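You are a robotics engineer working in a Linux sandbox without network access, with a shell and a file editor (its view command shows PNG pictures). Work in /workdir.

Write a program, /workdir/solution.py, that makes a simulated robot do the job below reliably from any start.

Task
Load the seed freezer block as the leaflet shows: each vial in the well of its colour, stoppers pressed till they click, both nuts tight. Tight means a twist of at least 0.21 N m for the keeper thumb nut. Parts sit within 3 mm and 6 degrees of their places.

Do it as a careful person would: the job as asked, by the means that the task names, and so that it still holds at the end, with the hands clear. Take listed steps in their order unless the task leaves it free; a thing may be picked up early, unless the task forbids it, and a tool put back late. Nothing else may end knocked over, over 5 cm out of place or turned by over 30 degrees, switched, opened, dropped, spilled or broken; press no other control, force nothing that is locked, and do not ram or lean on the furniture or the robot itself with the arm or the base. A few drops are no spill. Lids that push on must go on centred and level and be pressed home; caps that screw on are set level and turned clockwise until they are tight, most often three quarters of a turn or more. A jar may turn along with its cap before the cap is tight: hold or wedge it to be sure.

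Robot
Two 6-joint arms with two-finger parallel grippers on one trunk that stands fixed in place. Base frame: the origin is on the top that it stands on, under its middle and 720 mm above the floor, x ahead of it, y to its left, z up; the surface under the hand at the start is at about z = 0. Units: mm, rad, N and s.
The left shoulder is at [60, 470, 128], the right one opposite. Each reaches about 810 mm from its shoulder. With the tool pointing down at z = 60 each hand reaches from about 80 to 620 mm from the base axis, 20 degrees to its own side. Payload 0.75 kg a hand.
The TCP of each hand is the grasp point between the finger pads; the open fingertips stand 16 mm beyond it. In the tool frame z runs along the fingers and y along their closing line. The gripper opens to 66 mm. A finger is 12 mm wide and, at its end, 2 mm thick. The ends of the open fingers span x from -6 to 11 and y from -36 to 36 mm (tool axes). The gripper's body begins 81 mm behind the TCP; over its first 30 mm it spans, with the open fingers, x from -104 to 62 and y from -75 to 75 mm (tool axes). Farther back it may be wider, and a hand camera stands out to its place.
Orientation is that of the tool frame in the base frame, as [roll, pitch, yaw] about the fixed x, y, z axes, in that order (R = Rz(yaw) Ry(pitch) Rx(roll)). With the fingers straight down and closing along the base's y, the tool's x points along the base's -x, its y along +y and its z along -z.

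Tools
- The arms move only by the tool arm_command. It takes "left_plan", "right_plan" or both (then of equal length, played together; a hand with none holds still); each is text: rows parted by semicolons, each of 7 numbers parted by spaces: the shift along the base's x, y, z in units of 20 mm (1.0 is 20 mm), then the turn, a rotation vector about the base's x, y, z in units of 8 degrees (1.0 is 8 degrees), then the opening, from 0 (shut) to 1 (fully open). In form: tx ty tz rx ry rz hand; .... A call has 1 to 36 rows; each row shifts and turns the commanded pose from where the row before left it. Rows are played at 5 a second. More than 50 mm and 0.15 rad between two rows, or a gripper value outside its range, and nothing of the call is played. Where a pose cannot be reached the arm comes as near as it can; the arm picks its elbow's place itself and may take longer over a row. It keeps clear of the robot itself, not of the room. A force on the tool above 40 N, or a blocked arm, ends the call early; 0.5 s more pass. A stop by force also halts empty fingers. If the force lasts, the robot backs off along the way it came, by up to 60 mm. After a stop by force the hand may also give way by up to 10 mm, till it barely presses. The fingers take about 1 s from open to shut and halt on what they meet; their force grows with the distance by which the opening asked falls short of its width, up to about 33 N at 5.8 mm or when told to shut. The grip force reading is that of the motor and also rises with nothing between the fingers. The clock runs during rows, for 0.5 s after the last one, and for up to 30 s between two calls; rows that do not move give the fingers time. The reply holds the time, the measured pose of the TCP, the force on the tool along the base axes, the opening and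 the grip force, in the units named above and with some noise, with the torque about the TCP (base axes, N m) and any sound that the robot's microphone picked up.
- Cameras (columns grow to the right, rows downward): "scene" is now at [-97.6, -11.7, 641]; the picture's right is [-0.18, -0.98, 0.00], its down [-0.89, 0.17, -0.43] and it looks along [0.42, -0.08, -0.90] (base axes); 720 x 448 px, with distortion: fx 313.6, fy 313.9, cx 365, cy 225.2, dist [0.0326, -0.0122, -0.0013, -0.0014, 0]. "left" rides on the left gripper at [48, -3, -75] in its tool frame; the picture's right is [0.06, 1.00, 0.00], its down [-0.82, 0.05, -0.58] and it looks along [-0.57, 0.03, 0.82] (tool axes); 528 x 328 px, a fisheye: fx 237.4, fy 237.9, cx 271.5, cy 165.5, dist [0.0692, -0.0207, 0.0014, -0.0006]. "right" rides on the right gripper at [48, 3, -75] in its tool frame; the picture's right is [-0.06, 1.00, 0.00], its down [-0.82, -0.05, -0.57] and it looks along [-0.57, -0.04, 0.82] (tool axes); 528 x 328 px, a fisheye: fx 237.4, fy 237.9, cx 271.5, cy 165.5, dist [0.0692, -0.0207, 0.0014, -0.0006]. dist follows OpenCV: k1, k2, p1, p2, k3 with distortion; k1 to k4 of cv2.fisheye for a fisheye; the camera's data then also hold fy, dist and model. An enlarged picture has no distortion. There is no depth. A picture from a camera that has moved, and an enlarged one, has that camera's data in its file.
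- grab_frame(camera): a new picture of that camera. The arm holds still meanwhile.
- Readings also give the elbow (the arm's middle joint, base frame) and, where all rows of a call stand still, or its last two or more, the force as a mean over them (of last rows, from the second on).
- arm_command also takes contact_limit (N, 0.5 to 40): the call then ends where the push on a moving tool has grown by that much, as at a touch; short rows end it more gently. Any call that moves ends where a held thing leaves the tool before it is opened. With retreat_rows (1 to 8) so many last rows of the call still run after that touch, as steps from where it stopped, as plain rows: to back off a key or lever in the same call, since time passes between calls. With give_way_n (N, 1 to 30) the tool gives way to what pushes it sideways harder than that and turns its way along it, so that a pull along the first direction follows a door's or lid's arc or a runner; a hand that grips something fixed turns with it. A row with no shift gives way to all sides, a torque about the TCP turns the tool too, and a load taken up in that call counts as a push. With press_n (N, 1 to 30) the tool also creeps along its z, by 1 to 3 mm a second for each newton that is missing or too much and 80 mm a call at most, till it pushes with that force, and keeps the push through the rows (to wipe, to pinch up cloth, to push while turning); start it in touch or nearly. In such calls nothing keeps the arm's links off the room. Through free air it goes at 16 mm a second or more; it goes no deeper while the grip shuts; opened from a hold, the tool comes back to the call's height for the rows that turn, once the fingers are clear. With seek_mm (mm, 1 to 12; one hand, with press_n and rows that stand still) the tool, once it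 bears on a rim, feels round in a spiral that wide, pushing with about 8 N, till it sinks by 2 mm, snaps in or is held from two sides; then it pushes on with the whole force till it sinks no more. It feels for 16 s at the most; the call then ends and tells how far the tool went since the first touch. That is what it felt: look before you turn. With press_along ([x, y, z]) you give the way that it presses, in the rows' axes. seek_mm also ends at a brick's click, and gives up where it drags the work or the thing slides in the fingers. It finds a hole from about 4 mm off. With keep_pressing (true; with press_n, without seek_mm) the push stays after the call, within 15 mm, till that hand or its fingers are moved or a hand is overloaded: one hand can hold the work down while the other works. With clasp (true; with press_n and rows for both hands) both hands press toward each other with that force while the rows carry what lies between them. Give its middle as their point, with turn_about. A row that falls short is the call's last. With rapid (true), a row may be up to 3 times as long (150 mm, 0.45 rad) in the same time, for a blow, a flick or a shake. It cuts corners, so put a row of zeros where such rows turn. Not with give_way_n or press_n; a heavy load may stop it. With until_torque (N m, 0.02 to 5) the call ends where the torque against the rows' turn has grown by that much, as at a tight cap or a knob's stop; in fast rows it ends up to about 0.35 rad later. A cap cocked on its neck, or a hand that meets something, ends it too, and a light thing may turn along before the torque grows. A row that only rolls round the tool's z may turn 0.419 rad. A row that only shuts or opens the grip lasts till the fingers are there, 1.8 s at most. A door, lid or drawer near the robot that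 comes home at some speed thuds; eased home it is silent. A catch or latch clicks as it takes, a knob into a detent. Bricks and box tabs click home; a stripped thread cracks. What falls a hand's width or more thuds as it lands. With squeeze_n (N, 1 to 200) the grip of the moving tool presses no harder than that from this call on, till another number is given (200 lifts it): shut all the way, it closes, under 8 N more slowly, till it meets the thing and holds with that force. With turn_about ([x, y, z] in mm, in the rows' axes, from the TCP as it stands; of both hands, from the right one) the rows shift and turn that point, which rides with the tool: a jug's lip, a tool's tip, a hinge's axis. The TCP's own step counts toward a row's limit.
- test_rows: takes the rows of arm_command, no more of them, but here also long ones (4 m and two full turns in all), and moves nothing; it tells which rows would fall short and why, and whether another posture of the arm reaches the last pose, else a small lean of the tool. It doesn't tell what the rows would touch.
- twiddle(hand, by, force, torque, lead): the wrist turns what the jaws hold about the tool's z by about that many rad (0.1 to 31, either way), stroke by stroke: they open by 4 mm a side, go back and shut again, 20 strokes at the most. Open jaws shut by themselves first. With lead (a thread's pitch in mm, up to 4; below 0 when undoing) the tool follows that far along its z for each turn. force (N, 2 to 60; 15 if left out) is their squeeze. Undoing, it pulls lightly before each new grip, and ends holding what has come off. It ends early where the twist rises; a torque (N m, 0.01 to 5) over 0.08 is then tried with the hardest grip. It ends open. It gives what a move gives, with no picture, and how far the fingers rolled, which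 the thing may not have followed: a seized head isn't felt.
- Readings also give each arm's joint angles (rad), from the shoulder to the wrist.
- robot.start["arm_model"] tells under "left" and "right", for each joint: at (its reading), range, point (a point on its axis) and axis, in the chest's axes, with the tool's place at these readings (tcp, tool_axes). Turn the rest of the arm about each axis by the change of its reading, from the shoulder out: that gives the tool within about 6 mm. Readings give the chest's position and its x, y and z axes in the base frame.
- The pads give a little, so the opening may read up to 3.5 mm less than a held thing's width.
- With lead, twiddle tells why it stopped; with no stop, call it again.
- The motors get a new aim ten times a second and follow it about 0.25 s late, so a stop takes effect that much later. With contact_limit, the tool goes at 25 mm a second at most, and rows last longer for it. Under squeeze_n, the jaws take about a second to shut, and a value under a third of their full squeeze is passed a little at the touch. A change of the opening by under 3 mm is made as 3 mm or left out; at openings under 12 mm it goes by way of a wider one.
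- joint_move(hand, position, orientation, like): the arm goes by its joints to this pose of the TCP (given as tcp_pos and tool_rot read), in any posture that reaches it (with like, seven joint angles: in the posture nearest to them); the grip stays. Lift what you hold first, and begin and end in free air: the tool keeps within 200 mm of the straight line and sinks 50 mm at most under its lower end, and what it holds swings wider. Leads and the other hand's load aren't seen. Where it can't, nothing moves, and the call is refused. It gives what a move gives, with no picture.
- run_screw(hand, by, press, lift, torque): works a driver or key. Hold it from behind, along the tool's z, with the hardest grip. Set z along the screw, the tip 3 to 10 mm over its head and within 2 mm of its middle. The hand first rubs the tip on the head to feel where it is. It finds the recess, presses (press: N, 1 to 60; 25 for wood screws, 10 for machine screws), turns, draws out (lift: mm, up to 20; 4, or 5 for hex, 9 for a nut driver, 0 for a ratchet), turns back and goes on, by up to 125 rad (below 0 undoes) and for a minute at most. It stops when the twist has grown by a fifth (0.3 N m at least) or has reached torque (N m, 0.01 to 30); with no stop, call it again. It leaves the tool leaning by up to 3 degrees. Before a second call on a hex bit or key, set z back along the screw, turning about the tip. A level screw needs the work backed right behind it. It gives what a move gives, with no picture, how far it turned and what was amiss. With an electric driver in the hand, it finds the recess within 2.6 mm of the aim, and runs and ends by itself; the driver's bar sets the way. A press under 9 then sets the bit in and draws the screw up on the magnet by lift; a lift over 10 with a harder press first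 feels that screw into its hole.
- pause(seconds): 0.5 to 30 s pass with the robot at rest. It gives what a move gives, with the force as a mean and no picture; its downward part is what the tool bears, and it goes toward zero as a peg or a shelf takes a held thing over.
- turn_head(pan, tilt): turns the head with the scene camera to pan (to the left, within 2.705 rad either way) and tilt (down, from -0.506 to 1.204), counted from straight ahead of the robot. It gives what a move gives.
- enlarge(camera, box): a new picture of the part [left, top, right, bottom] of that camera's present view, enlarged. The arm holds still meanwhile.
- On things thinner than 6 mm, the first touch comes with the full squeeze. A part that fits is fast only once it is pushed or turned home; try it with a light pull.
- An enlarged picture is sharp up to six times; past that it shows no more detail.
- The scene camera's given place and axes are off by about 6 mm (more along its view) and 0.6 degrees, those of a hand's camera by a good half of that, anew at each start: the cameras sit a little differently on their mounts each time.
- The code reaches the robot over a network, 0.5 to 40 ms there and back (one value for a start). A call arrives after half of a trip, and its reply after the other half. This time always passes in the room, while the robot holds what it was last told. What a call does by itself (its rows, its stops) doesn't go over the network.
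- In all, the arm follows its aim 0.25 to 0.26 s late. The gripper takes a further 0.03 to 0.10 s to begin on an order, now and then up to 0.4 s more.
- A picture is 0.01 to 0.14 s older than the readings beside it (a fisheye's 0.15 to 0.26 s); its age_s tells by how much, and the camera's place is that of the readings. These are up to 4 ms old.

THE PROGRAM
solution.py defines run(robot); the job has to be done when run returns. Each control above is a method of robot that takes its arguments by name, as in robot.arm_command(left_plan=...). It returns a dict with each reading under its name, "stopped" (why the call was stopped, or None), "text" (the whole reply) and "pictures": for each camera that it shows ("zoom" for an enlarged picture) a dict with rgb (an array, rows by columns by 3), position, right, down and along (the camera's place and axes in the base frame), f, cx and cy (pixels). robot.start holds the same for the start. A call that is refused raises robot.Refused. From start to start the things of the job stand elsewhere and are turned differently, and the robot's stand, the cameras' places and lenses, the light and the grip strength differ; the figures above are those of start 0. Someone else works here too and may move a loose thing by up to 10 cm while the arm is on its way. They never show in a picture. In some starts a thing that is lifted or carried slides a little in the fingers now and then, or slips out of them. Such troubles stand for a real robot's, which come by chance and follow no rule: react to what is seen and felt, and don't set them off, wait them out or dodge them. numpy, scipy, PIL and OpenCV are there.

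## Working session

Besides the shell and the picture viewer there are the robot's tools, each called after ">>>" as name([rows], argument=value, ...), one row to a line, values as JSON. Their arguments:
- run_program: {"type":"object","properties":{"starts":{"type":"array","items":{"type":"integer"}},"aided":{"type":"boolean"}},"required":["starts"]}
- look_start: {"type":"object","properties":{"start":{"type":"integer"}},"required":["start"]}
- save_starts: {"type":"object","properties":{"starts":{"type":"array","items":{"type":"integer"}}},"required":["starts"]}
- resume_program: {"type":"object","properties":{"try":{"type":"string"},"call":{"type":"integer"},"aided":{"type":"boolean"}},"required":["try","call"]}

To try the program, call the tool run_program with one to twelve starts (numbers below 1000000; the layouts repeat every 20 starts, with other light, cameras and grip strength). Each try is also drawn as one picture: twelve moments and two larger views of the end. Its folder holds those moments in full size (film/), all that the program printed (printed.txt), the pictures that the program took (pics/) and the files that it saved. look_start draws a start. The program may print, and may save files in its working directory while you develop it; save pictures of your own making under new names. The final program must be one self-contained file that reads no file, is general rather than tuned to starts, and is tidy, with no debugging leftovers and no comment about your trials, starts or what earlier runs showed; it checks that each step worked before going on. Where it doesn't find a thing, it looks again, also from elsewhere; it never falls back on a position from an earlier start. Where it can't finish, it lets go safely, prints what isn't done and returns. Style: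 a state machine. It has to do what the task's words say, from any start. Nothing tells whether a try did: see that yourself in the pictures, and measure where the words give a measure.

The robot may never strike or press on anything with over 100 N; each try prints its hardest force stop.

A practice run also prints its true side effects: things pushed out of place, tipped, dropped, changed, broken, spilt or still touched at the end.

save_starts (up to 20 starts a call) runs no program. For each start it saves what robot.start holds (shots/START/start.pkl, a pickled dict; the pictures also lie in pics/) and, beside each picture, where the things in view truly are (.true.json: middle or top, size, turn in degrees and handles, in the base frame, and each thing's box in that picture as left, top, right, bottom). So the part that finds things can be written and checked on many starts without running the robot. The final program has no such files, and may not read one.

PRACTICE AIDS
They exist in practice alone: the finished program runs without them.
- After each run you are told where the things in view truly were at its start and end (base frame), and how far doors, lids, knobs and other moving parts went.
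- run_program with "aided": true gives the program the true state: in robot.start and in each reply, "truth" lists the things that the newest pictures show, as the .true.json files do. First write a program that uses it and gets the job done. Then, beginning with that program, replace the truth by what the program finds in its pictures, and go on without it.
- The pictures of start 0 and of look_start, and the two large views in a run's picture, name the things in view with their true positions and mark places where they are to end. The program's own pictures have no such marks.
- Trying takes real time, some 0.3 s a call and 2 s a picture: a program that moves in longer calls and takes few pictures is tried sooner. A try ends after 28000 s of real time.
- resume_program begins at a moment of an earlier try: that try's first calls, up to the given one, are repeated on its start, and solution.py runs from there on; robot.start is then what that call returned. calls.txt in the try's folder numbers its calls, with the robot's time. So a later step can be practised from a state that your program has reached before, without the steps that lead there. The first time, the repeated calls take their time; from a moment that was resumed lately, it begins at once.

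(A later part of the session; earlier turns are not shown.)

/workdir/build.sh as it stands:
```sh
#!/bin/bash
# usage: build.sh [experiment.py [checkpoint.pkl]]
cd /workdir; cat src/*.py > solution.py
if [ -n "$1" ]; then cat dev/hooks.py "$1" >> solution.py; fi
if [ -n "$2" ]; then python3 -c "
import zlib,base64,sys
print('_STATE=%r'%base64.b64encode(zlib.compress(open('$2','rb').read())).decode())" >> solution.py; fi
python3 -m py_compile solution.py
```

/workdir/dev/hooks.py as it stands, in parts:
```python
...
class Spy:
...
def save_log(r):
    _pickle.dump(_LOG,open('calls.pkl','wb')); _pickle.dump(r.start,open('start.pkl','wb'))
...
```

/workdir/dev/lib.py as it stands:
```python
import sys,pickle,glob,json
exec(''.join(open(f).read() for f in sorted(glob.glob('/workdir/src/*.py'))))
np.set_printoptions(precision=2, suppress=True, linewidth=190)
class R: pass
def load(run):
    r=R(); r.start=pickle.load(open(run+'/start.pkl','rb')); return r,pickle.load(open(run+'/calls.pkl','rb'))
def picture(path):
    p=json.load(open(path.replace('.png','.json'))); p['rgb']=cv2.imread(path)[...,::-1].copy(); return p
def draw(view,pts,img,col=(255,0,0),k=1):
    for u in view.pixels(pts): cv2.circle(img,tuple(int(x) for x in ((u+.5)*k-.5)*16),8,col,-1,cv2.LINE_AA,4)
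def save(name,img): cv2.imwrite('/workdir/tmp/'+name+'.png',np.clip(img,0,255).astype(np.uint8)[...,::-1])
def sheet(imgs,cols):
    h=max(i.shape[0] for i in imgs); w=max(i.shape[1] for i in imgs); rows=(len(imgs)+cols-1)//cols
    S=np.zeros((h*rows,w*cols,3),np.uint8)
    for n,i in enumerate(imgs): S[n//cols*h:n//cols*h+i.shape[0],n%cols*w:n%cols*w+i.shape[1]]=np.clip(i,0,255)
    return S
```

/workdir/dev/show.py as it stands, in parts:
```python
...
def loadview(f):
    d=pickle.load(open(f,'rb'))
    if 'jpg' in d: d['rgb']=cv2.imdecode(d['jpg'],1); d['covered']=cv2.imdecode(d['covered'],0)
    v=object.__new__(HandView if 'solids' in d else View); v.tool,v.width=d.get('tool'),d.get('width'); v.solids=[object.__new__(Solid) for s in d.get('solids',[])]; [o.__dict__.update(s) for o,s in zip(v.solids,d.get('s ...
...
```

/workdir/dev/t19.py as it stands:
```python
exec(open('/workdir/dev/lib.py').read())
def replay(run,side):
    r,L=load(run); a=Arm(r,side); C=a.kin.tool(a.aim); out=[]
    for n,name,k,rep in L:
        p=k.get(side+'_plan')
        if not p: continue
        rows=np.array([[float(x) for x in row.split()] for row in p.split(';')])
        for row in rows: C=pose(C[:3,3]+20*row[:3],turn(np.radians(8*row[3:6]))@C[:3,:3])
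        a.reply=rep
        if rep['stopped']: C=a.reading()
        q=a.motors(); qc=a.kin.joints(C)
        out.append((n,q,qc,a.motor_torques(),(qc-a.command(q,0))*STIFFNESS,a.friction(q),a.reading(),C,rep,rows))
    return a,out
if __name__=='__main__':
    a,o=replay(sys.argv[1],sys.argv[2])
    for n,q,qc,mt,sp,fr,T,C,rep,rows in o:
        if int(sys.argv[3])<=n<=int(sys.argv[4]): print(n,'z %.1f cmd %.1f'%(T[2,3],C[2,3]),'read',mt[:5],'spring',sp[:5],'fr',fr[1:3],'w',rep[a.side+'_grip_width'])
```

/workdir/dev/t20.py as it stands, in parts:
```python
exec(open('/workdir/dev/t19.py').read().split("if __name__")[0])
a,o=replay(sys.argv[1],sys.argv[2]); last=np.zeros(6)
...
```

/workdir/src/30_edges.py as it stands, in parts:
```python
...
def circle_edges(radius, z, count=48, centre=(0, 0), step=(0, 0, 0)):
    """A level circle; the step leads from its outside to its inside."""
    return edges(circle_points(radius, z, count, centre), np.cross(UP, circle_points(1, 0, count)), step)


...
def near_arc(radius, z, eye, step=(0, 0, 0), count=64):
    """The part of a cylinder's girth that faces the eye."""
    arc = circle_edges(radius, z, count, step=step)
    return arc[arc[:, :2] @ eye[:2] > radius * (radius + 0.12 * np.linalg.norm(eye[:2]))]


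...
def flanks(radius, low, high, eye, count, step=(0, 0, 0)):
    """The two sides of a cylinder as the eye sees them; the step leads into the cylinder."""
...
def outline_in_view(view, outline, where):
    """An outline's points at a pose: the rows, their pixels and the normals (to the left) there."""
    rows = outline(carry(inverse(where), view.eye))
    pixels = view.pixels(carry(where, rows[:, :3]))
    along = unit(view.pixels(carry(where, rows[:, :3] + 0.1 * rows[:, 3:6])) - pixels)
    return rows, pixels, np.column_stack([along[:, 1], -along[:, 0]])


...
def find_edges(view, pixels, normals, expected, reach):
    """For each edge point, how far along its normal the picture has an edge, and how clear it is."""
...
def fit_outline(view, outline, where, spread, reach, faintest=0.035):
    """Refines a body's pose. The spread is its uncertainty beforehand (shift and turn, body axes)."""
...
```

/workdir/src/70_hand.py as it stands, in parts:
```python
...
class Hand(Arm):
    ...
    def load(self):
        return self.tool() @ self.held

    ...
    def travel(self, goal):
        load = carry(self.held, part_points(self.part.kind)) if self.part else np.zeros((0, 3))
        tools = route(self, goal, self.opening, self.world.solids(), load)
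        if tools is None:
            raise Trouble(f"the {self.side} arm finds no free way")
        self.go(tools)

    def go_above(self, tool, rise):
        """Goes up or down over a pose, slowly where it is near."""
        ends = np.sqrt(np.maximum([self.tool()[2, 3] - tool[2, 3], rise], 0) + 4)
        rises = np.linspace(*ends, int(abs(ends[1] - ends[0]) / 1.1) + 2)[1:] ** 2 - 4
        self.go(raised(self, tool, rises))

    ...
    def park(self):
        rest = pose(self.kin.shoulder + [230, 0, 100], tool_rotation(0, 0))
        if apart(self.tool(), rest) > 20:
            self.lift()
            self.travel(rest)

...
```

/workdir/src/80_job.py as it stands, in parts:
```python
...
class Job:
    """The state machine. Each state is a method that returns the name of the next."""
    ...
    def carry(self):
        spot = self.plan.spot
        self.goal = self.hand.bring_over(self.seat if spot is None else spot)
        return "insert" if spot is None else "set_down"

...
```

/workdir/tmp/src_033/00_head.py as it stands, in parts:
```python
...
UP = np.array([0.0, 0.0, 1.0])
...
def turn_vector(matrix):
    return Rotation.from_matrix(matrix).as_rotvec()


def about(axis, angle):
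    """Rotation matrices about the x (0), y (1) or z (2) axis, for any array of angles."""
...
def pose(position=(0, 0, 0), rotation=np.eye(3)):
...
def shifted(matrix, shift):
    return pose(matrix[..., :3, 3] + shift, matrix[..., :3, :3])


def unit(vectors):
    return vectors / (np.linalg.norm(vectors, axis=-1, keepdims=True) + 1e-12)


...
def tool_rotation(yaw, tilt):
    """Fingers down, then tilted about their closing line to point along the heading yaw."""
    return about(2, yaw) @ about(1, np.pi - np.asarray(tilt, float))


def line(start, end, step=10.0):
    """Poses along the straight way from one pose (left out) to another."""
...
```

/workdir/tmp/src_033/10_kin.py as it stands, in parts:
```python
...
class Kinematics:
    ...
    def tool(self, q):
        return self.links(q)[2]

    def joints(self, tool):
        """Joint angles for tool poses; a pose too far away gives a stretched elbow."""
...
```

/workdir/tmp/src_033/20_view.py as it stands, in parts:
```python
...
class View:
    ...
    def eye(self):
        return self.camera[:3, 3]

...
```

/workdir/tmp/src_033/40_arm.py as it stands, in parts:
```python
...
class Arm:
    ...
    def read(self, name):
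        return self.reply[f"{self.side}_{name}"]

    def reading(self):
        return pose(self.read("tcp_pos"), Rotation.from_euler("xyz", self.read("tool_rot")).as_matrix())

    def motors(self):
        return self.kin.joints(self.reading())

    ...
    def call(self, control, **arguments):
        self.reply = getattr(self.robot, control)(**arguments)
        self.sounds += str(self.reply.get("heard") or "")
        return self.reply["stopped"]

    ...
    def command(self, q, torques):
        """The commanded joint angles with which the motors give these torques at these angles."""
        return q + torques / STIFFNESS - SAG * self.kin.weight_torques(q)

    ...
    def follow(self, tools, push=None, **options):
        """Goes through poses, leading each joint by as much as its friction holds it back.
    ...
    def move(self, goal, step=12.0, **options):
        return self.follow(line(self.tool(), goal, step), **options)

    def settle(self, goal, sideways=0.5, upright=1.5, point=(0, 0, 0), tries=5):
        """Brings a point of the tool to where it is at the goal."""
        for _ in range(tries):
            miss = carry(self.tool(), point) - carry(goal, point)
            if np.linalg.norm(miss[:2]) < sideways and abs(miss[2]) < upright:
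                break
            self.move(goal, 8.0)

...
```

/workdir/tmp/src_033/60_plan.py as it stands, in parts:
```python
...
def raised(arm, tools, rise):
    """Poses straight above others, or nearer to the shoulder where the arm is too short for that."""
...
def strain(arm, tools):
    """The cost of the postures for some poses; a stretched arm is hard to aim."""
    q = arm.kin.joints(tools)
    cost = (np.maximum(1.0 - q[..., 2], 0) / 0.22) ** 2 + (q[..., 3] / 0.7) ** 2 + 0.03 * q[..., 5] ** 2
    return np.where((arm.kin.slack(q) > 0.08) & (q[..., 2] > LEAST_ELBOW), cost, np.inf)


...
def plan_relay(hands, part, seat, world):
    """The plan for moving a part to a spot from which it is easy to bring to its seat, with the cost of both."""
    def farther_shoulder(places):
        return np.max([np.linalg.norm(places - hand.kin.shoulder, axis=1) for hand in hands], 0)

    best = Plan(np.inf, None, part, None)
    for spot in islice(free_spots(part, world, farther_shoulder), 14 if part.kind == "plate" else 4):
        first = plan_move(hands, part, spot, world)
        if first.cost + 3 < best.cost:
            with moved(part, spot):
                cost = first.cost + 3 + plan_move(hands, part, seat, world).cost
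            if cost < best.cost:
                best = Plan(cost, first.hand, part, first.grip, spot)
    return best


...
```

```bash
cd /workdir && cat > dev/t26.py <<'EOF'
exec(open('/workdir/dev/show.py').read().split("if __name__")[0])
V=[loadview(f) for f in sorted(glob.glob('runs/034_start*/v_*_stud.pkl'))]
def parts(p,eye):
    r1,r2,z2,r3,r4,z4,z1=p
    bevel=circle_edges(r2,z2,32); bevel=bevel[(bevel[:,:2]@eye[:2]<0)&((unit(eye-bevel[:,:3])*(bevel[:,:3]*[1,1,0]/r2+UP)).sum(1)>0)]
    return [circle_edges(r1,z1,32),bevel,flanks(r3,90,98,eye,int(3+30*np.linalg.norm(unit(eye-95*UP)[:2]))),near_arc(r4,z4,eye,count=40)]
def score(p,show=False):
    o=lambda eye:np.vstack(parts(p,eye)); S=[];Z=[]
    for v,d in V:
        f=fit_outline(v,o,d['fit'],[3,3,.6,.001,.001,.001],7); f=fit_outline(v,o,f.pose,[3,3,.6,.001,.001,.001],4); Z.append(f.pose[2,3]); s=[]
        for k in range(4):
            rows,px,n=outline_in_view(v,lambda e:parts(p,e)[k],f.pose)
            if len(rows)==0: s.append(np.nan); continue
            off,st=find_edges(v,px,n,rows[:,6:],3); s.append(np.mean((st>.03)*np.exp(-(off/1.2)**2)))
        S.append(s)
    if show: print(np.nanmean(S,0),np.mean(Z),np.std(Z))
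    return np.nansum(np.nanmean(S,0))
p=np.array([2.1,2.9,98.7,2.95,5.6,84.5,99.5]); best=score(p,True)
for step in(.2,.1):
    for i in range(6):
        for sg in(1,-1):
            while True:
                q=p.copy(); q[i]+=sg*step*(2 if i in(2,5) else 1); s=score(q)
                if s>best+.003: p,best=q,s
                else: break
    print(p,best); score(p,True)
EOF
time python3 dev/t26.py
```

```text
[0.58 0.47 0.74 0.77] -0.6147502221485557 0.47646291936173285
[ 2.1   2.7  98.7   2.95  5.6  84.9  99.5 ] 2.724754743121679
[0.5  0.67 0.75 0.8 ] 0.09487381124542538 0.5420543734520166
[ 2.    2.7  98.7   2.95  5.6  84.7  99.5 ] 2.9115695426435453
[0.76 0.6  0.76 0.79] -0.02731004151387107 0.5025926908111964
real	0m11.343s
user	0m11.497s
sys	0m0.040s
```

```bash
cd /workdir && cat > dev/e15.py <<'EOF'
def run(robot):
    robot=Spy(robot); job=Job(robot); rng=np.random.default_rng(int(robot.start['left_tcp_pos'][0]*10))
    job.park(); res=[]
    for hand in job.hands:
        n=0
        while n<7:
            p=np.array([rng.uniform(250,480),rng.uniform(-200,200),150.]); tilt=rng.choice([0,0,.15,.3,.42,.52]); head=np.arctan2(*(p-hand.kin.shoulder)[1::-1])+rng.uniform(-1,1)*(1.5 if tilt==0 else .3)
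            goal=pose(p,tool_rotation(head,tilt))
            if not strain(hand,goal)<3: continue
            n+=1; tip=np.array([0,0,20.]); R_=about(2,-hand.kin.joints(goal)[0])
            def miss(h): return R_@(carry(hand.tool(),tip)-carry(shifted(goal,h*UP),tip))
            hand.travel(raised(hand,goal,30)); out={}
            for method in 'ABCABC':
                hand.go_above(shifted(goal,[*rng.uniform(-12,12,2),0]),13); n0=robot.n
                if method=='A':
                    hand.move(shifted(goal,10*UP)); robot.pause(seconds=1); hand.settle(shifted(goal,3.5*UP),.55,1.5,tip); log=[miss(3.5)]
                elif method=='B':
                    hand.move(shifted(goal,12*UP)); robot.pause(seconds=1); log=[]
                    for h in (8,5,2.5): hand.move(shifted(goal,h*UP),2.5); log.append(miss(h))
                else:
                    hand.move(shifted(goal,12*UP)); robot.pause(seconds=1); log=[]; bias=np.zeros(3)
                    for h in (8,5,2.5):
                        hand.move(shifted(goal,h*UP),2.5); log.append(miss(h))
                    for k in range(2):
                        if np.linalg.norm(log[-1][:2])<.45: break
                        for h in (8,5,2.5): hand.move(shifted(goal,h*UP),2.5); log.append(miss(h))
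                hand.follow(line(hand.tool(),shifted(goal,-.5*UP),2.5),push=0*UP); log.append(miss(-.5))
                res.append((method,tilt,hand.motors(),log,robot.n-n0))
        hand.park()
    _pickle.dump(res,open('res.pkl','wb')); save_log(robot)
EOF
./build.sh dev/e15.py && echo ok
```

```text
ok
```

>>> run_program(starts=[40,44,49], aided=true)

```text
start 40: the program ran to its end; ended at 901 s after 751 calls; force stops 0; side effects: none; picture: runs/035_start40/film.png
truly, at the start (base frame, mm): seed freezer block middle [317.0, -83.0, 50.0], turned 109.0 degrees; seed vial middle [486.0, -145.0, 31.0], turned -50.0 degrees; seed vial middle [318.0, 388.0, 31.0], turned -95.0 degrees; seed vial middle [548.0, 189.0, 31.0], turned -68.0 degrees; seed vial middle [198.0, 148.0, 31.0], turned -114.0 degrees; seed vial middle [420.0, 309.0, 31.0], turned 73.0 degrees; seed vial middle [459.0, -5.0, 31.0], turned -104.0 degrees; seed vial middle [137.0, 196.0, 31.0], turned 137.0 degrees; silica gel cartridge middle [472.0, 137.0, 36.0], turned 101.0 degrees; keeper plate middle [573.0, -390.0, 12.0], turned -150.0 degrees; stopper middle [207.0, -434.0, 10.0], turned 174.0 degrees; stopper middle [540.0, -147.0, 10.0], turned -80.0 degrees; stopper middle [251.0, -261.0, 10.0], turned 67.0 degrees; stopper middle [260.0, -351.0, 10.0], turned -11.0 degrees; stopper middle [389.0, -361.0, 10.0], turned -118.0 degrees; stopper middle [382.0, -272.0, 10.0], turned 165.0 degrees
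truly, at the end (base frame, mm): seed freezer block middle [317.0, -83.0, 50.0], turned 109.0 degrees; seed vial middle [486.0, -145.0, 31.0], turned -50.0 degrees; seed vial middle [318.0, 388.0, 31.0], turned -95.0 degrees; seed vial middle [548.0, 189.0, 31.0], turned -68.0 degrees; seed vial middle [198.0, 148.0, 31.0], turned -114.0 degrees; seed vial middle [420.0, 309.0, 31.0], turned 73.0 degrees; seed vial middle [459.0, -5.0, 31.0], turned -104.0 degrees; seed vial middle [137.0, 196.0, 31.0], turned 137.0 degrees; silica gel cartridge middle [472.0, 137.0, 36.0], turned 101.0 degrees; keeper plate middle [573.0, -390.0, 12.0], turned -150.0 degrees; stopper middle [207.0, -434.0, 10.0], turned 174.0 degrees; stopper middle [540.0, -147.0, 10.0], turned -80.0 degrees; stopper middle [251.0, -261.0, 10.0], turned 67.0 degrees; stopper middle [260.0, -351.0, 10.0], turned -11.0 degrees; stopper middle [389.0, -361.0, 10.0], turned -118.0 degrees; stopper middle [382.0, -272.0, 10.0], turned 165.0 degrees

start 44: the program ran to its end; ended at 873 s after 718 calls; force stops 0; side effects: none; picture: runs/035_start44/film.png
truly, at the start (base frame, mm): seed freezer block middle [375.0, 76.0, 50.0], turned 172.0 degrees; seed vial middle [276.0, 424.0, 31.0], turned 120.0 degrees; seed vial middle [157.0, 88.0, 31.0], turned -83.0 degrees; seed vial middle [167.0, 245.0, 31.0], turned -173.0 degrees; seed vial middle [559.0, 122.0, 31.0], turned 15.0 degrees; seed vial middle [568.0, 223.0, 31.0], turned -105.0 degrees; seed vial middle [209.0, 82.0, 31.0], turned 33.0 degrees; seed vial middle [489.0, 253.0, 31.0], turned 0.0 degrees; silica gel cartridge middle [573.0, 282.0, 36.0], turned -164.0 degrees; keeper plate middle [559.0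, -351.0, 12.0], turned 163.0 degrees; stopper middle [311.0, -285.0, 10.0], turned -115.0 degrees; stopper middle [230.0, -134.0, 10.0], turned -29.0 degrees; stopper middle [223.0, -77.0, 10.0], turned 143.0 degrees; stopper middle [329.0, -192.0, 10.0], turned 109.0 degrees; stopper middle [551.0, -86.0, 10.0], turned 38.0 degrees; stopper middle [455.0, -95.0, 10.0], turned 35.0 degrees
truly, at the end (base frame, mm): seed freezer block middle [375.0, 76.0, 50.0], turned 172.0 degrees; seed vial middle [276.0, 424.0, 31.0], turned 120.0 degrees; seed vial middle [157.0, 88.0, 31.0], turned -83.0 degrees; seed vial middle [167.0, 245.0, 31.0], turned -173.0 degrees; seed vial middle [559.0, 122.0, 31.0], turned 15.0 degrees; seed vial middle [568.0, 223.0, 31.0], turned -105.0 degrees; seed vial middle [209.0, 82.0, 31.0], turned 33.0 degrees; seed vial middle [489.0, 253.0, 31.0], turned 0.0 degrees; silica gel cartridge middle [573.0, 282.0, 36.0], turned -164.0 degrees; keeper plate middle [559.0, -351.0, 12.0], turned 163.0 degrees; stopper middle [311.0, -285.0, 10.0], turned -115.0 degrees; stopper middle [230.0, -134.0, 10.0], turned -29.0 degrees; stopper middle [223.0, -77.0, 10.0], turned 143.0 degrees; stopper middle [329.0, -192.0, 10.0], turned 109.0 degrees; stopper middle [551.0, -86.0, 10.0], turned 38.0 degrees; stopper middle [455.0, -95.0, 10.0], turned 35.0 degrees

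start 49: the program ran to its end; ended at 862 s after 724 calls; force stops 0; side effects: none; picture: runs/035_start49/film.png
truly, at the start (base frame, mm): seed freezer block middle [370.0, 89.0, 50.0], turned -81.0 degrees; seed vial middle [274.0, 285.0, 31.0], turned -155.0 degrees; seed vial middle [128.0, 275.0, 31.0], turned -124.0 degrees; seed vial middle [509.0, 492.0, 31.0], turned 139.0 degrees; seed vial middle [580.0, 357.0, 31.0], turned 108.0 degrees; seed vial middle [162.0, 105.0, 31.0], turned -98.0 degrees; seed vial middle [519.0, 80.0, 31.0], turned 35.0 degrees; seed vial middle [350.0, 513.0, 31.0], turned -155.0 degrees; silica gel cartridge middle [442.0, 404.0, 36.0], turned -82.0 degrees; keeper plate middle [489.0, -256.0, 12.0], turned -47.0 degrees; stopper middle [518.0, -16.0, 10.0], turned -89.0 degrees; stopper middle [193.0, -163.0, 10.0], turned 22.0 degrees; stopper middle [307.0, -92.0, 10.0], turned -42.0 degrees; stopper middle [253.0, 34.0, 10.0], turned -46.0 degrees; stopper middle [242.0, 156.0, 10.0], turned 144.0 degrees; stopper middle [538.0, -79.0, 10.0], turned -109.0 degrees
truly, at the end (base frame, mm): seed freezer block middle [370.0, 89.0, 50.0], turned -81.0 degrees; seed vial middle [274.0, 285.0, 31.0], turned -155.0 degrees; seed vial middle [128.0, 275.0, 31.0], turned -124.0 degrees; seed vial middle [509.0, 492.0, 31.0], turned 139.0 degrees; seed vial middle [580.0, 357.0, 31.0], turned 108.0 degrees; seed vial middle [162.0, 105.0, 31.0], turned -98.0 degrees; seed vial middle [519.0, 80.0, 31.0], turned 35.0 degrees; seed vial middle [350.0, 513.0, 31.0], turned -155.0 degrees; silica gel cartridge middle [442.0, 404.0, 36.0], turned -82.0 degrees; keeper plate middle [489.0, -256.0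, 12.0], turned -47.0 degrees; stopper middle [518.0, -16.0, 10.0], turned -89.0 degrees; stopper middle [193.0, -163.0, 10.0], turned 22.0 degrees; stopper middle [307.0, -92.0, 10.0], turned -42.0 degrees; stopper middle [253.0, 34.0, 10.0], turned -46.0 degrees; stopper middle [242.0, 156.0, 10.0], turned 144.0 degrees; stopper middle [538.0, -79.0, 10.0], turned -109.0 degrees
```

```bash
cd /workdir && cat > dev/an7.py <<'EOF'
import pickle,sys,numpy as np,glob
np.set_printoptions(precision=2,suppress=True,linewidth=160)
R=sum((pickle.load(open(f+'/res.pkl','rb')) for f in sys.argv[1:]),[])
for m in sorted({r[0] for r in R}):
    A=np.array([r[3][-1] for r in R if r[0]==m]); P=np.array([r[3][-2] for r in R if r[0]==m]); d=np.linalg.norm(A[:,:2],axis=1)
    print(m,len(A),'final mean',A.mean(0),'sd',A.std(0),'lat 50/80/95',np.percentile(d,[50,80,95]),'before',P.mean(0),P.std(0),'incr',(A-P).mean(0),(A-P).std(0),'calls %.1f'%np.mean([r[4] for r in R if r[0]==m]))
for r in [r for r in R if r[0]=='B'][::7]: print(r[1],r[2][1:3],*[x.round(1) for x in r[3]])
EOF
python3 dev/an7.py runs/035_start*
```

```text
A 84 final mean [ 0.12 -0.07 -0.03] sd [0.65 0.67 1.85] lat 50/80/95 [0.75 1.22 1.6 ] before [-0.15 -0.06 -0.25] [0.51 0.52 1.25] incr [ 0.27 -0.01  0.22] [0.77 0.85 1.9 ] calls 6.5
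B 84 final mean [-0.38 -0.03 -0.95] sd [0.59 0.53 1.56] lat 50/80/95 [0.69 1.15 1.56] before [-0.13 -0.02 -0.78] [0.71 0.63 1.52] incr [-0.25 -0.01 -0.17] [0.9  0.77 1.77] calls 6.0
C 84 final mean [-0.18  0.05 -0.46] sd [0.75 0.63 1.58] lat 50/80/95 [0.69 1.26 1.97] before [ 0.11  0.03 -0.03] [0.48 0.46 1.7 ] incr [-0.29  0.03 -0.43] [0.74 0.87 2.  ] calls 10.0
0.52 [0.74 0.94] [ 1.4 -0.4 -0.5] [1.6 0.3 1.2] [-0.2  0.2 -3. ] [-0.7  0.8 -0.7]
0.0 [0.36 1.43] [ 0.   0.3 -1. ] [-0.2 -0.4 -0. ] [ 1.  -0.6  1.4] [-0.   0.   0.4]
0.52 [0.33 1.57] [ 1.1 -0.8  3.6] [0.5 0.2 0.2] [ 0.2  0.5 -0.8] [-0.5 -0.2 -1.6]
0.52 [0.77 0.88] [ 1.2 -0.6  0.5] [ 0.4  0.3 -0.5] [-0.3  0.1 -1.2] [-0.5 -1.2 -0.4]
0.15 [0.71 0.9 ] [-0.2 -0.1  1.3] [ 0.1  0.2 -0.4] [-0.1 -0.4 -1.3] [-0.2 -0.5  1.5]
0.3 [0.24 1.62] [ 1.8 -0.7  1.8] [ 0.2 -0.4 -0.6] [-0.3 -1.4 -0.8] [-0.5 -0.3 -1.2]
0.0 [0.8  0.76] [ 0.3  0.3 -0.1] [ 0.8 -0.2  1.8] [-0.4 -0.3 -1.8] [ 0.   0.2 -4.2]
0.52 [0.33 1.56] [1.2 0.6 1.2] [ 0.3 -0.1  1.1] [-0.  -0.5  2.2] [-0.4 -0.5 -0.1]
0.52 [0.64 1.11] [-0.4  0.6  0.2] [-0.5  0.3  0.8] [ 0.6 -0.9 -1.3] [-1.3  0.1 -2.7]
0.15 [0.34 1.47] [-0.1  0.   1.3] [-0.7 -0.  -2.1] [-0.8 -0.1  0. ] [-0.8 -0.2 -1.6]
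0.52 [0.45 1.39] [0.6 0.5 1.3] [ 1.   1.6 -0.7] [ 0.7  0.2 -0.3] [-0.5 -0.7 -1.4]
0.0 [0.36 1.43] [-0.5 -0.2 -0.5] [-0.2 -0.3 -2. ] [ 0.3  0.6 -1.8] [ 0.2 -0.7 -0.3]
```

```bash
cd /workdir && cat > dev/an8.py <<'EOF'
exec(open('/workdir/dev/t19.py').read().split("if __name__")[0])
np.set_printoptions(precision=1,suppress=True,linewidth=190,formatter={'float':lambda x:'%5.1f'%x})
a,o=replay(sys.argv[1],sys.argv[2]); 
for (n0,q0,qc0,*_),(n,q,qc,mt,sp,fr,T,C,rep,rows) in zip(o,o[1:]):
    if int(sys.argv[3])<=n<=int(sys.argv[4]): print(n,len(rows),'dcmd',1e3*(qc-qc0)[:5],'dq',1e3*(q-q0)[:5],'lag',1e3*(qc-q)[:5],'tq',10*mt[:5])
EOF
python3 dev/an8.py runs/035_start44 left 60 92
```

```text
60 2 dcmd [  0.5  56.9 -48.5  -1.7  18.5] dq [  0.6  12.1 -37.2  -1.1   7.1] lag [  2.2  -3.3 -21.3  -3.4   6.6] tq [  4.8  22.7 -22.0   0.2   2.8]
62 4 dcmd [ -3.9  11.7  -0.6  -1.0  -6.6] dq [ -0.8  14.3  -6.2  -3.3   0.9] lag [ -0.9  -5.9 -15.7  -1.1  -0.8] tq [ -8.0  22.8 -20.8   0.8  -1.0]
63 3 dcmd [  3.5 -10.7  23.3   4.2 -11.0] dq [  0.2  -0.9  11.5   0.9 -10.6] lag [  2.5 -15.8  -3.8   2.3  -1.2] tq [  5.6   6.5   7.0  -1.1   1.5]
64 3 dcmd [  1.5   7.1   8.7   4.6  -9.6] dq [  0.9   0.3  12.6   5.4 -14.8] lag [  3.1  -8.9  -7.7   1.5   4.0] tq [  1.6  15.9  14.5   0.5  -4.3]
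65 3 dcmd [ -5.1   7.4   7.8  -4.8  -4.9] dq [ -1.6   6.6   1.7   0.8   1.7] lag [ -0.4  -8.1  -1.6  -4.1  -2.6] tq [ -1.2  27.3   2.7   0.8   3.0]
66 3 dcmd [ 15.3 -71.1   1.1  -4.1  30.5] dq [ 13.9 -36.2  14.6  -9.0  25.6] lag [  1.0 -43.1 -15.1   0.8   2.2] tq [  2.0 -28.1 -21.0   0.2   3.5]
67 2 dcmd [-15.3  60.8 -45.8   8.4  12.1] dq [-10.3  24.5 -49.6   6.3  16.1] lag [ -4.0  -6.7 -11.4   2.9  -1.7] tq [ -2.3  27.2 -17.5   0.6   3.7]
69 4 dcmd [ -2.7   3.2  23.2  -4.3 -23.8] dq [ -2.9   6.3   3.9  -1.2 -10.2] lag [ -3.8  -9.8   7.9  -0.2 -15.4] tq [ -3.7  28.2   8.8  -0.4  -2.2]
70 3 dcmd [  1.8 -15.9  19.0  -0.4 -18.7] dq [ -1.7   0.5  15.8   3.3 -19.3] lag [ -0.3 -26.2  11.1  -3.9 -14.8] tq [ -2.5   8.2  15.9  -0.3  -3.6]
71 3 dcmd [  3.6 -10.3   9.8  -3.8  -7.7] dq [  0.1  -0.8  14.9  -0.0 -12.1] lag [  3.2 -35.6   6.1  -7.8 -10.4] tq [ -4.5 -10.7  16.5  -0.9  -4.2]
72 2 dcmd [  4.9  10.4   6.7  -3.8  -6.8] dq [  5.3  -0.7  11.3  -9.1  -9.6] lag [  2.8 -24.5   1.5  -2.5  -7.7] tq [  5.0   3.1  16.0  -1.1  -2.1]
73 3 dcmd [-29.2  -0.2 -61.6  14.8  54.2] dq [-24.6   2.1 -48.7  12.2  46.6] lag [ -1.9 -26.9 -11.4   0.1  -0.1] tq [ -7.1   1.6 -19.4   0.6   3.6]
74 2 dcmd [ 26.2 -20.9  24.3 -11.3 -16.2] dq [ 19.8  -0.6   5.8  -4.8  -3.2] lag [  4.5 -47.1   7.0  -6.5 -13.0] tq [  4.2 -27.5  10.5  -0.8  -2.9]
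76 2 dcmd [  1.3  -1.4  23.7  -2.3 -25.8] dq [  2.4  -3.0  28.1  -5.3 -28.1] lag [  3.4 -45.5   2.6  -3.4 -10.7] tq [  1.4 -25.7   9.9  -0.9  -3.9]
77 2 dcmd [ -5.1  13.2 -12.0   5.5   7.3] dq [  0.1  -0.2  -0.1  -0.6  -1.7] lag [ -1.8 -32.0  -9.3   2.7  -1.7] tq [ -2.6  -8.0   5.7   0.4  -3.9]
78 3 dcmd [ -1.3  23.8  16.1   3.8 -11.5] dq [ -1.1   1.2   3.7   5.6  -6.9] lag [ -2.0  -9.5   3.1   0.9  -6.3] tq [ -2.7  24.7   6.8  -1.2   1.0]
79 3 dcmd [ -3.0 -64.0 -10.7  -2.8  35.0] dq [ -2.6 -28.2   5.5  -1.5  27.8] lag [ -2.4 -45.2 -13.1  -0.4   0.9] tq [ -2.9 -30.1 -14.2   0.7  -1.3]
80 2 dcmd [  7.5  58.9 -35.6  -2.1  11.1] dq [  1.3  18.7 -31.4  -1.0  11.7] lag [  3.7  -5.0 -17.3  -1.5   0.3] tq [  4.9  28.5 -18.3  -0.0   2.7]
82 4 dcmd [  1.1   8.0  18.2   4.2 -19.8] dq [  2.2   9.7   4.8   6.3 -12.6] lag [  2.6  -6.7  -3.9  -3.6  -6.9] tq [  1.9  27.5   0.5   0.8  -2.3]
83 3 dcmd [ -5.0  -2.6   9.2  -7.8 -11.4] dq [ -2.4   0.1   1.5  -7.2  -5.7] lag [ -0.1  -9.4   3.8  -4.2 -12.6] tq [ -4.5  22.7   7.4  -0.7  -3.7]
84 3 dcmd [  5.1   5.1  14.0   4.2 -13.3] dq [  2.2   0.8  18.6   1.6 -23.4] lag [  2.8  -5.1  -0.9  -1.6  -2.5] tq [  2.8  26.2  15.1   0.7  -4.1]
85 2 dcmd [ -5.1   1.5   7.7  -0.7   5.4] dq [ -1.9   3.8   7.5   2.4   3.7] lag [ -0.4  -7.4  -0.7  -4.7  -0.8] tq [  0.1  24.0  -0.9   0.5   3.5]
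86 3 dcmd [  7.7 -64.8  -9.3  -4.5  27.2] dq [  2.4 -29.4   7.7  -3.9  19.7] lag [  4.9 -42.8 -17.7  -5.2   6.6] tq [  1.6 -22.3 -14.4  -0.3   3.3]
87 2 dcmd [ -6.7  56.4 -44.9   5.3  15.9] dq [ -0.6  16.5 -43.5   1.6  18.0] lag [ -1.2  -2.9 -19.1  -1.5   4.5] tq [ -0.4  25.1 -20.3   0.6   3.7]
89 4 dcmd [ -1.0   6.5  21.4  -1.1 -19.8] dq [ -1.2  10.1   2.9   0.8 -11.0] lag [ -1.0  -6.5  -0.5  -3.4  -4.3] tq [ -1.9  23.2  16.0  -0.6  -3.6]
90 3 dcmd [  2.2 -19.7  14.6  -3.3 -12.8] dq [  1.0   0.3   8.5  -3.4  -5.7] lag [  0.2 -26.4   5.6  -3.3 -11.4] tq [ -1.7  -3.4  13.3  -1.2  -3.9]
91 3 dcmd [ -2.2 -12.0  12.5   5.4 -14.7] dq [ -0.0  -0.1  12.7   1.1 -15.6] lag [ -2.0 -38.3   5.4   1.1 -10.5] tq [ -2.0 -17.5  14.4  -0.3  -3.9]
92 2 dcmd [ -0.8   1.8   7.6   2.2  -9.1] dq [ -1.6  -0.9  14.5   3.1 -15.6] lag [ -1.2 -35.6  -1.5   0.2  -4.0] tq [ -1.7 -18.0   8.1  -0.7  -4.1]
```

```bash
cd /workdir && cat > dev/an9.py <<'EOF'
exec(open('/workdir/dev/t19.py').read().split("if __name__")[0])
np.set_printoptions(precision=1,suppress=True,linewidth=190,formatter={'float':lambda x:'%5.1f'%x})
a,o=replay(sys.argv[1],sys.argv[2]); E_=[];D=[]
for (n0,q0,qc0,_,_,_,_,C0,*_),(n,q,qc,mt,sp,fr,T,C,rep,rows) in zip(o,o[1:]):
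    E=a.kin.tool(a.command(q,mt)); Rz=about(2,-q[0]); e=np.r_[Rz@(E[:3,3]-C[:3,3]),1e3*Rz@turn_vector(E[:3,:3]@C[:3,:3].T)]; d=Rz@(C[:3,3]-C0[:3,3]); E_.append(e); D.append(d)
    if int(sys.argv[3])<=n<=int(sys.argv[4]): print(n,len(rows),'dC',d,'e',e)
E_=np.array(E_);D=np.array(D); s=np.linalg.norm(D,axis=1)<30; E_=E_[s]; D=D[s]; X=E_-ndimage.uniform_filter1d(E_,15,axis=0)
print('sd',X.std(0),'lag1',[round(np.corrcoef(X[1:,i],X[:-1,i])[0,1],2) for i in range(6)],'with move',[round(np.corrcoef(X[:,i],np.sign(D[:,i]))[0,1],2) for i in range(3)])
EOF
python3 dev/an9.py runs/035_start44 left 60 80;python3 dev/an9.py runs/035_start40 right 0 0; python3 - <<'EOF'
import pickle
L=pickle.load(open('/workdir/runs/035_start44/calls.pkl','rb'))
for n,name,k,r in L[60:64]: print(n,name,k,'\n',r['text'][:700],'\n')
EOF
```

```text
60 2 dC [  9.4  -0.0 -14.8] e [ -0.3   1.3   1.2   3.8  -3.9   0.9]
62 4 dC [  1.8  -2.4  -5.9] e [  0.2  -2.0   1.5   3.7  -3.3  -6.1]
63 3 dC [ -3.3   2.7  -1.9] e [ -0.6  -0.2   1.8  -4.1  -0.8  -0.2]
64 3 dC [  0.2   1.7  -6.5] e [ -0.1  -1.2   0.0   2.0  -5.1  -6.8]
65 3 dC [ -0.6  -3.7  -6.7] e [ -0.1   0.8  -0.9   5.4   5.3   0.4]
66 3 dC [ -8.7   7.9  36.9] e [  0.0   0.1   0.8   0.1  -0.6  -0.6]
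67 2 dC [ 10.1  -7.1 -17.5] e [ -0.2   1.2  -0.2   0.3   4.1  -0.7]
69 4 dC [ -0.3  -2.3  -8.7] e [  0.2   0.6  -0.3  -0.5   7.9   0.7]
70 3 dC [ -1.2   1.0   3.3] e [  0.6  -0.2  -1.3   1.6   7.9   1.7]
71 3 dC [ -1.1   1.4   2.7] e [  0.3  -2.6  -0.7   2.7   4.3  -1.0]
72 2 dC [  0.2   2.1  -7.9] e [ -0.6   0.3  -1.6  -1.8   7.0   3.6]
73 3 dC [  3.0 -14.0  19.2] e [  0.4  -1.4  -0.8   1.3   3.4  -2.6]
74 2 dC [ -2.9  12.9   3.8] e [  0.3  -0.2   0.8   1.5   4.0   3.8]
76 2 dC [ -0.2   0.4  -6.1] e [  0.1  -1.2  -0.4  -2.2   4.4   3.9]
77 2 dC [  1.8  -1.9  -3.5] e [ -0.4  -0.2  -3.0  -0.8   4.6  -1.3]
78 3 dC [ -0.4  -0.1 -18.7] e [  0.3  -0.6   0.3  -3.1   3.4  -1.1]
79 3 dC [ -7.1  -2.2  37.0] e [  0.6   0.7   0.4   6.7  -2.9  -8.2]
80 2 dC [  8.3   3.8 -20.3] e [ -0.7  -0.0  -1.7   4.3   5.8  -6.8]
sd [  0.4   0.9   1.3   2.5   3.7   3.6] lag1 [np.float64(0.18), np.float64(0.02), np.float64(-0.02), np.float64(-0.02), np.float64(-0.02), np.float64(0.1)] with move [np.float64(-0.29), np.float64(-0.23), np.float64(0.08)]
sd [  0.7   1.1   1.5   2.7   3.7   3.7] lag1 [np.float64(0.3), np.float64(0.09), np.float64(-0.1), np.float64(-0.18), np.float64(-0.11), np.float64(-0.01)] with move [np.float64(-0.14), np.float64(-0.3), np.float64(0.08)]
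61 pause {'seconds': 1} 
 t: 80.9
left_tcp_pos: [287.7, -46.9, 165.1]
left_tool_rot: [3.141, 0.433, 1.982]
left_wrist_force: [-8.4, 17.2, -5.1]
left_mean force: [-8.26, 17.1, -5.29]
left_torque: [-0.27, -0.12, 0.05]
left_grip_width: 66.0
left_grip_force: 0.0
left_joint angles: [1.155, 0.443, 0.0, 1.218, 0.002, 1.047, -0.005]
left_elbow: [133.9, 303.0, 374.1]
right_tcp_pos: [286.7, -470.9, 227.7]
right_tool_rot: [-3.141, -0.002, 3.138]
right_wrist_force: [0.5, 0.2, -0.6]
right_mean force: [1.39, 0.34, -0.03]
right_torque: [0.03, 0.0, -0.02]
right_grip_width: 66.0
right_grip_force: 0.2
right_joint angles: [-0.003, -0.435, 0.0, 1.998, 0.0, 1.581, 0.0]
right_elbow: [-12.9, -470.1, 425.0]
chest position: [-0.2, 0.1, 128.2 

62 arm_command {'left_plan': '-0.02575 -0.04584 -0.09696 0.00791 0.00594 -0.01320 1.00000; -0.02322 -0.04294 -0.09784 0.01025 0.00380 -0.01346 1.00000; -0.02387 -0.04143 -0.09870 0.01088 0.00562 -0.01047 1.00000; 0.00000 0.00000 0.00000 0.00000 0.00000 0.00000 1.00000'} 
 t: 82.2
left_tcp_pos: [287.1, -48.5, 158.8]
left_tool_rot: [-3.141, 0.424, 1.977]
left_wrist_force: [-5.9, 17.8, -4.7]
left_torque: [0.06, 0.12, -0.05]
left_grip_width: 66.0
left_grip_force: 0.0
left_joint angles: [1.157, 0.456, 0.0, 1.218, 0.003, 1.045, -0.01]
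left_elbow: [135.1, 300.0, 371.0]
right_tcp_pos: [286.7, -470.9, 227.7]
right_tool_rot: [-3.141, -0.002, 3.138]
right_wrist_force: [1.8, 0.6, -0.3]
right_torque: [-0.01, 0.01, 0.01]
right_grip_width: 66.0
right_grip_force: 0.0
right_joint angles: [-0.003, -0.436, 0.0, 1.998, 0.0, 1.581, 0.0]
right_elbow: [-12.9, -470.1, 425.0]
left joints allow a turn about the tool's z of: [2.967, -2.967]
chest position: [-0.2, 0.1, 128.2]
chest axes 

63 arm_command {'left_plan': '0.01544 0.15083 -0.13616 0.04092 0.00428 0.02776 1.00000; 0.04383 0.05330 0.03877 -0.02437 -0.01250 0.02874 1.00000; 0.00000 0.00000 0.00000 0.00000 0.00000 0.00000 1.00000'} 
 t: 83.4
left_tcp_pos: [287.1, -47.9, 155.8]
left_tool_rot: [-3.141, 0.424, 1.979]
left_wrist_force: [0.6, -4.2, 1.4]
left_torque: [-0.09, -0.16, -0.01]
left_grip_width: 66.0
left_grip_force: 0.0
left_joint angles: [1.157, 0.456, 0.0, 1.227, 0.003, 1.035, -0.007]
left_elbow: [135.1, 300.0, 371.0]
right_tcp_pos: [286.7, -470.9, 227.7]
right_tool_rot: [-3.141, -0.002, 3.138]
right_wrist_force: [0.8, -0.3, -0.1]
right_torque: [0.01, 0.0, -0.04]
right_grip_width: 66.0
right_grip_force: 0.1
right_joint angles: [-0.003, -0.436, 0.0, 1.998, 0.0, 1.581, 0.0]
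right_elbow: [-12.9, -470.1, 425.0]
left joints allow a turn about the tool's z of: [2.967, -2.967]
chest position: [-0.2, 0.1, 128.2]
chest axe 

64 arm_command {'left_plan': '0.06049 0.01426 -0.15697 0.02291 -0.01337 0.01516 1.00000; 0.01904 0.01247 -0.16999 0.02702 0.01001 0.01323 1.00000; 0.00000 0.00000 0.00000 0.00000 0.00000 0.00000 1.00000'} 
 t: 84.5
left_tcp_pos: [288.4, -47.3, 152.1]
left_tool_rot: [3.138, 0.426, 1.981]
left_wrist_force: [2.3, -6.0, 5.5]
left_torque: [0.37, 0.22, -0.01]
left_grip_width: 66.0
left_grip_force: 0.1
left_joint angles: [1.155, 0.456, 0.0, 1.239, -0.002, 1.023, -0.003]
left_elbow: [135.1, 300.0, 371.0]
right_tcp_pos: [286.7, -470.9, 227.7]
right_tool_rot: [-3.141, -0.002, 3.138]
right_wrist_force: [1.9, -0.2, 0.5]
right_torque: [0.04, 0.01, -0.06]
right_grip_width: 66.0
right_grip_force: 0.1
right_joint angles: [-0.003, -0.436, 0.0, 1.998, 0.0, 1.581, 0.0]
right_elbow: [-12.9, -470.1, 425.0]
left joints allow a turn about the tool's z of: [2.967, -2.967]
chest position: [-0.2, 0.1, 128.2]
chest axes: 
```

```bash
cd /workdir && cat > dev/e16.py <<'EOF'
def run(robot):
    robot=Spy(robot); job=Job(robot); job.park(); hand=job.hands[0]
    goal=pose([380,60,150.],tool_rotation(-.9,.3)); hand.travel(goal); R_=about(2,.9)
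    def go(rows): hand.call('arm_command',left_plan='; '.join('0 0 %.4f 0 0 0 1'%(z/20) for z in rows)); return R_@(hand.reading()[:3,3]-goal[:3,3]),hand.motors()
    for name,down in (('1+1',[-40,0]),('4+1',[-10]*4+[0]),('slow end',[-16,-10,-6,-4,-2,-1,-1,0]),('slow+3',[-16,-10,-6,-4,-2,-1,-1,0,0,0,0]),('very slow',[-16,-8,-4,-2,-2,-1,-1,-1,-1,-1,-.5,-.5,-.5,-.5,-.5,-.5,0])):
        P=[];Q=[]
        for k in range(10): go([20,20,0]); p,q=go(down); P.append(p); Q.append(q)
        print(name,'mean',np.mean(P,0),'sd',np.std(P,0),'q sd',1e3*np.std(Q,0))
    P=[go([0,0])[0] for k in range(8)]; print('still',np.array(P).T)
    P=[go([-1,0])[0] for k in range(14)]; print('1mm',np.diff(np.array(P).T))
    save_log(robot)
EOF
./build.sh dev/e16.py && echo ok
```

```text
ok
```

>>> run_program(starts=[44], aided=true)

```text
start 44: the program ran to its end; ended at 204 s after 125 calls; force stops 0; side effects: none; picture: runs/036_start44/film.png
truly, at the start (base frame, mm): seed freezer block middle [375.0, 76.0, 50.0], turned 172.0 degrees; seed vial middle [276.0, 424.0, 31.0], turned 120.0 degrees; seed vial middle [157.0, 88.0, 31.0], turned -83.0 degrees; seed vial middle [167.0, 245.0, 31.0], turned -173.0 degrees; seed vial middle [559.0, 122.0, 31.0], turned 15.0 degrees; seed vial middle [568.0, 223.0, 31.0], turned -105.0 degrees; seed vial middle [209.0, 82.0, 31.0], turned 33.0 degrees; seed vial middle [489.0, 253.0, 31.0], turned 0.0 degrees; silica gel cartridge middle [573.0, 282.0, 36.0], turned -164.0 degrees; keeper plate middle [559.0, -351.0, 12.0], turned 163.0 degrees; stopper middle [311.0, -285.0, 10.0], turned -115.0 degrees; stopper middle [230.0, -134.0, 10.0], turned -29.0 degrees; stopper middle [223.0, -77.0, 10.0],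 turned 143.0 degrees; stopper middle [329.0, -192.0, 10.0], turned 109.0 degrees; stopper middle [551.0, -86.0, 10.0], turned 38.0 degrees; stopper middle [455.0, -95.0, 10.0], turned 35.0 degrees
truly, at the end (base frame, mm): seed freezer block middle [375.0, 76.0, 50.0], turned 172.0 degrees; seed vial middle [276.0, 424.0, 31.0], turned 120.0 degrees; seed vial middle [157.0, 88.0, 31.0], turned -83.0 degrees; seed vial middle [167.0, 245.0, 31.0], turned -173.0 degrees; seed vial middle [568.0, 223.0, 31.0], turned -105.0 degrees; seed vial middle [209.0, 82.0, 31.0], turned 33.0 degrees; seed vial middle [489.0, 253.0, 31.0], turned 0.0 degrees; silica gel cartridge middle [573.0, 282.0, 36.0], turned -164.0 degrees; keeper plate middle [559.0, -351.0, 12.0], turned 163.0 degrees; stopper middle [311.0, -285.0, 10.0], turned -115.0 degrees; stopper middle [230.0, -134.0, 10.0], turned -29.0 degrees; stopper middle [223.0, -77.0, 10.0], turned 143.0 degrees; stopper middle [329.0, -192.0, 10.0], turned 109.0 degrees; stopper middle [551.0, -86.0, 10.0], turned 38.0 degrees; stopper middle [455.0, -95.0, 10.0], turned 35.0 degrees; stopper middle [153.0, 6.0, 10.0], turned 66.0 degrees
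1+1 mean [ 2.42 -1.12  3.4 ] sd [0.54 0.26 1.22] q sd [0.61 1.55 4.05 0.7  2.51 0.8 ]
4+1 mean [ 2.37 -1.29  1.87] sd [0.22 0.17 0.4 ] q sd [0.4  0.43 1.57 0.45 1.22 0.53]
slow end mean [ 2.58 -1.29  1.74] sd [0.09 0.14 0.36] q sd [0.4  0.32 1.18 0.72 1.17 0.83]
slow+3 mean [ 2.47 -1.32  0.76] sd [0.3  0.08 0.64] q sd [0.32 0.56 2.16 0.81 1.74 1.33]
very slow mean [ 2.52 -1.3   0.26] sd [0.28 0.16 0.64] q sd [0.31 0.63 2.54 0.46 1.88 0.72]
still [[ 2.63  2.63  2.36  2.36  2.29  2.29  2.29  2.29]
 [-1.19 -1.19 -1.37 -1.37 -1.3  -1.3  -1.3  -1.3 ]
 [ 0.3   0.1   0.1  -0.1  -0.2  -0.4  -0.4  -0.6 ]]
1mm [[ 0.22 -0.36  0.36 -0.06 -0.17  0.    0.25  0.5  -0.22 -0.44  0.14 -0.28 -0.08]
 [-0.05  0.03 -0.03 -0.08  0.26  0.   -0.33 -0.01  0.05  0.09  0.02 -0.03  0.06]
 [-0.8  -1.6  -0.1  -1.1  -0.6  -0.5  -1.4  -0.2  -0.3  -1.6  -0.3  -1.6  -0.3 ]]
```

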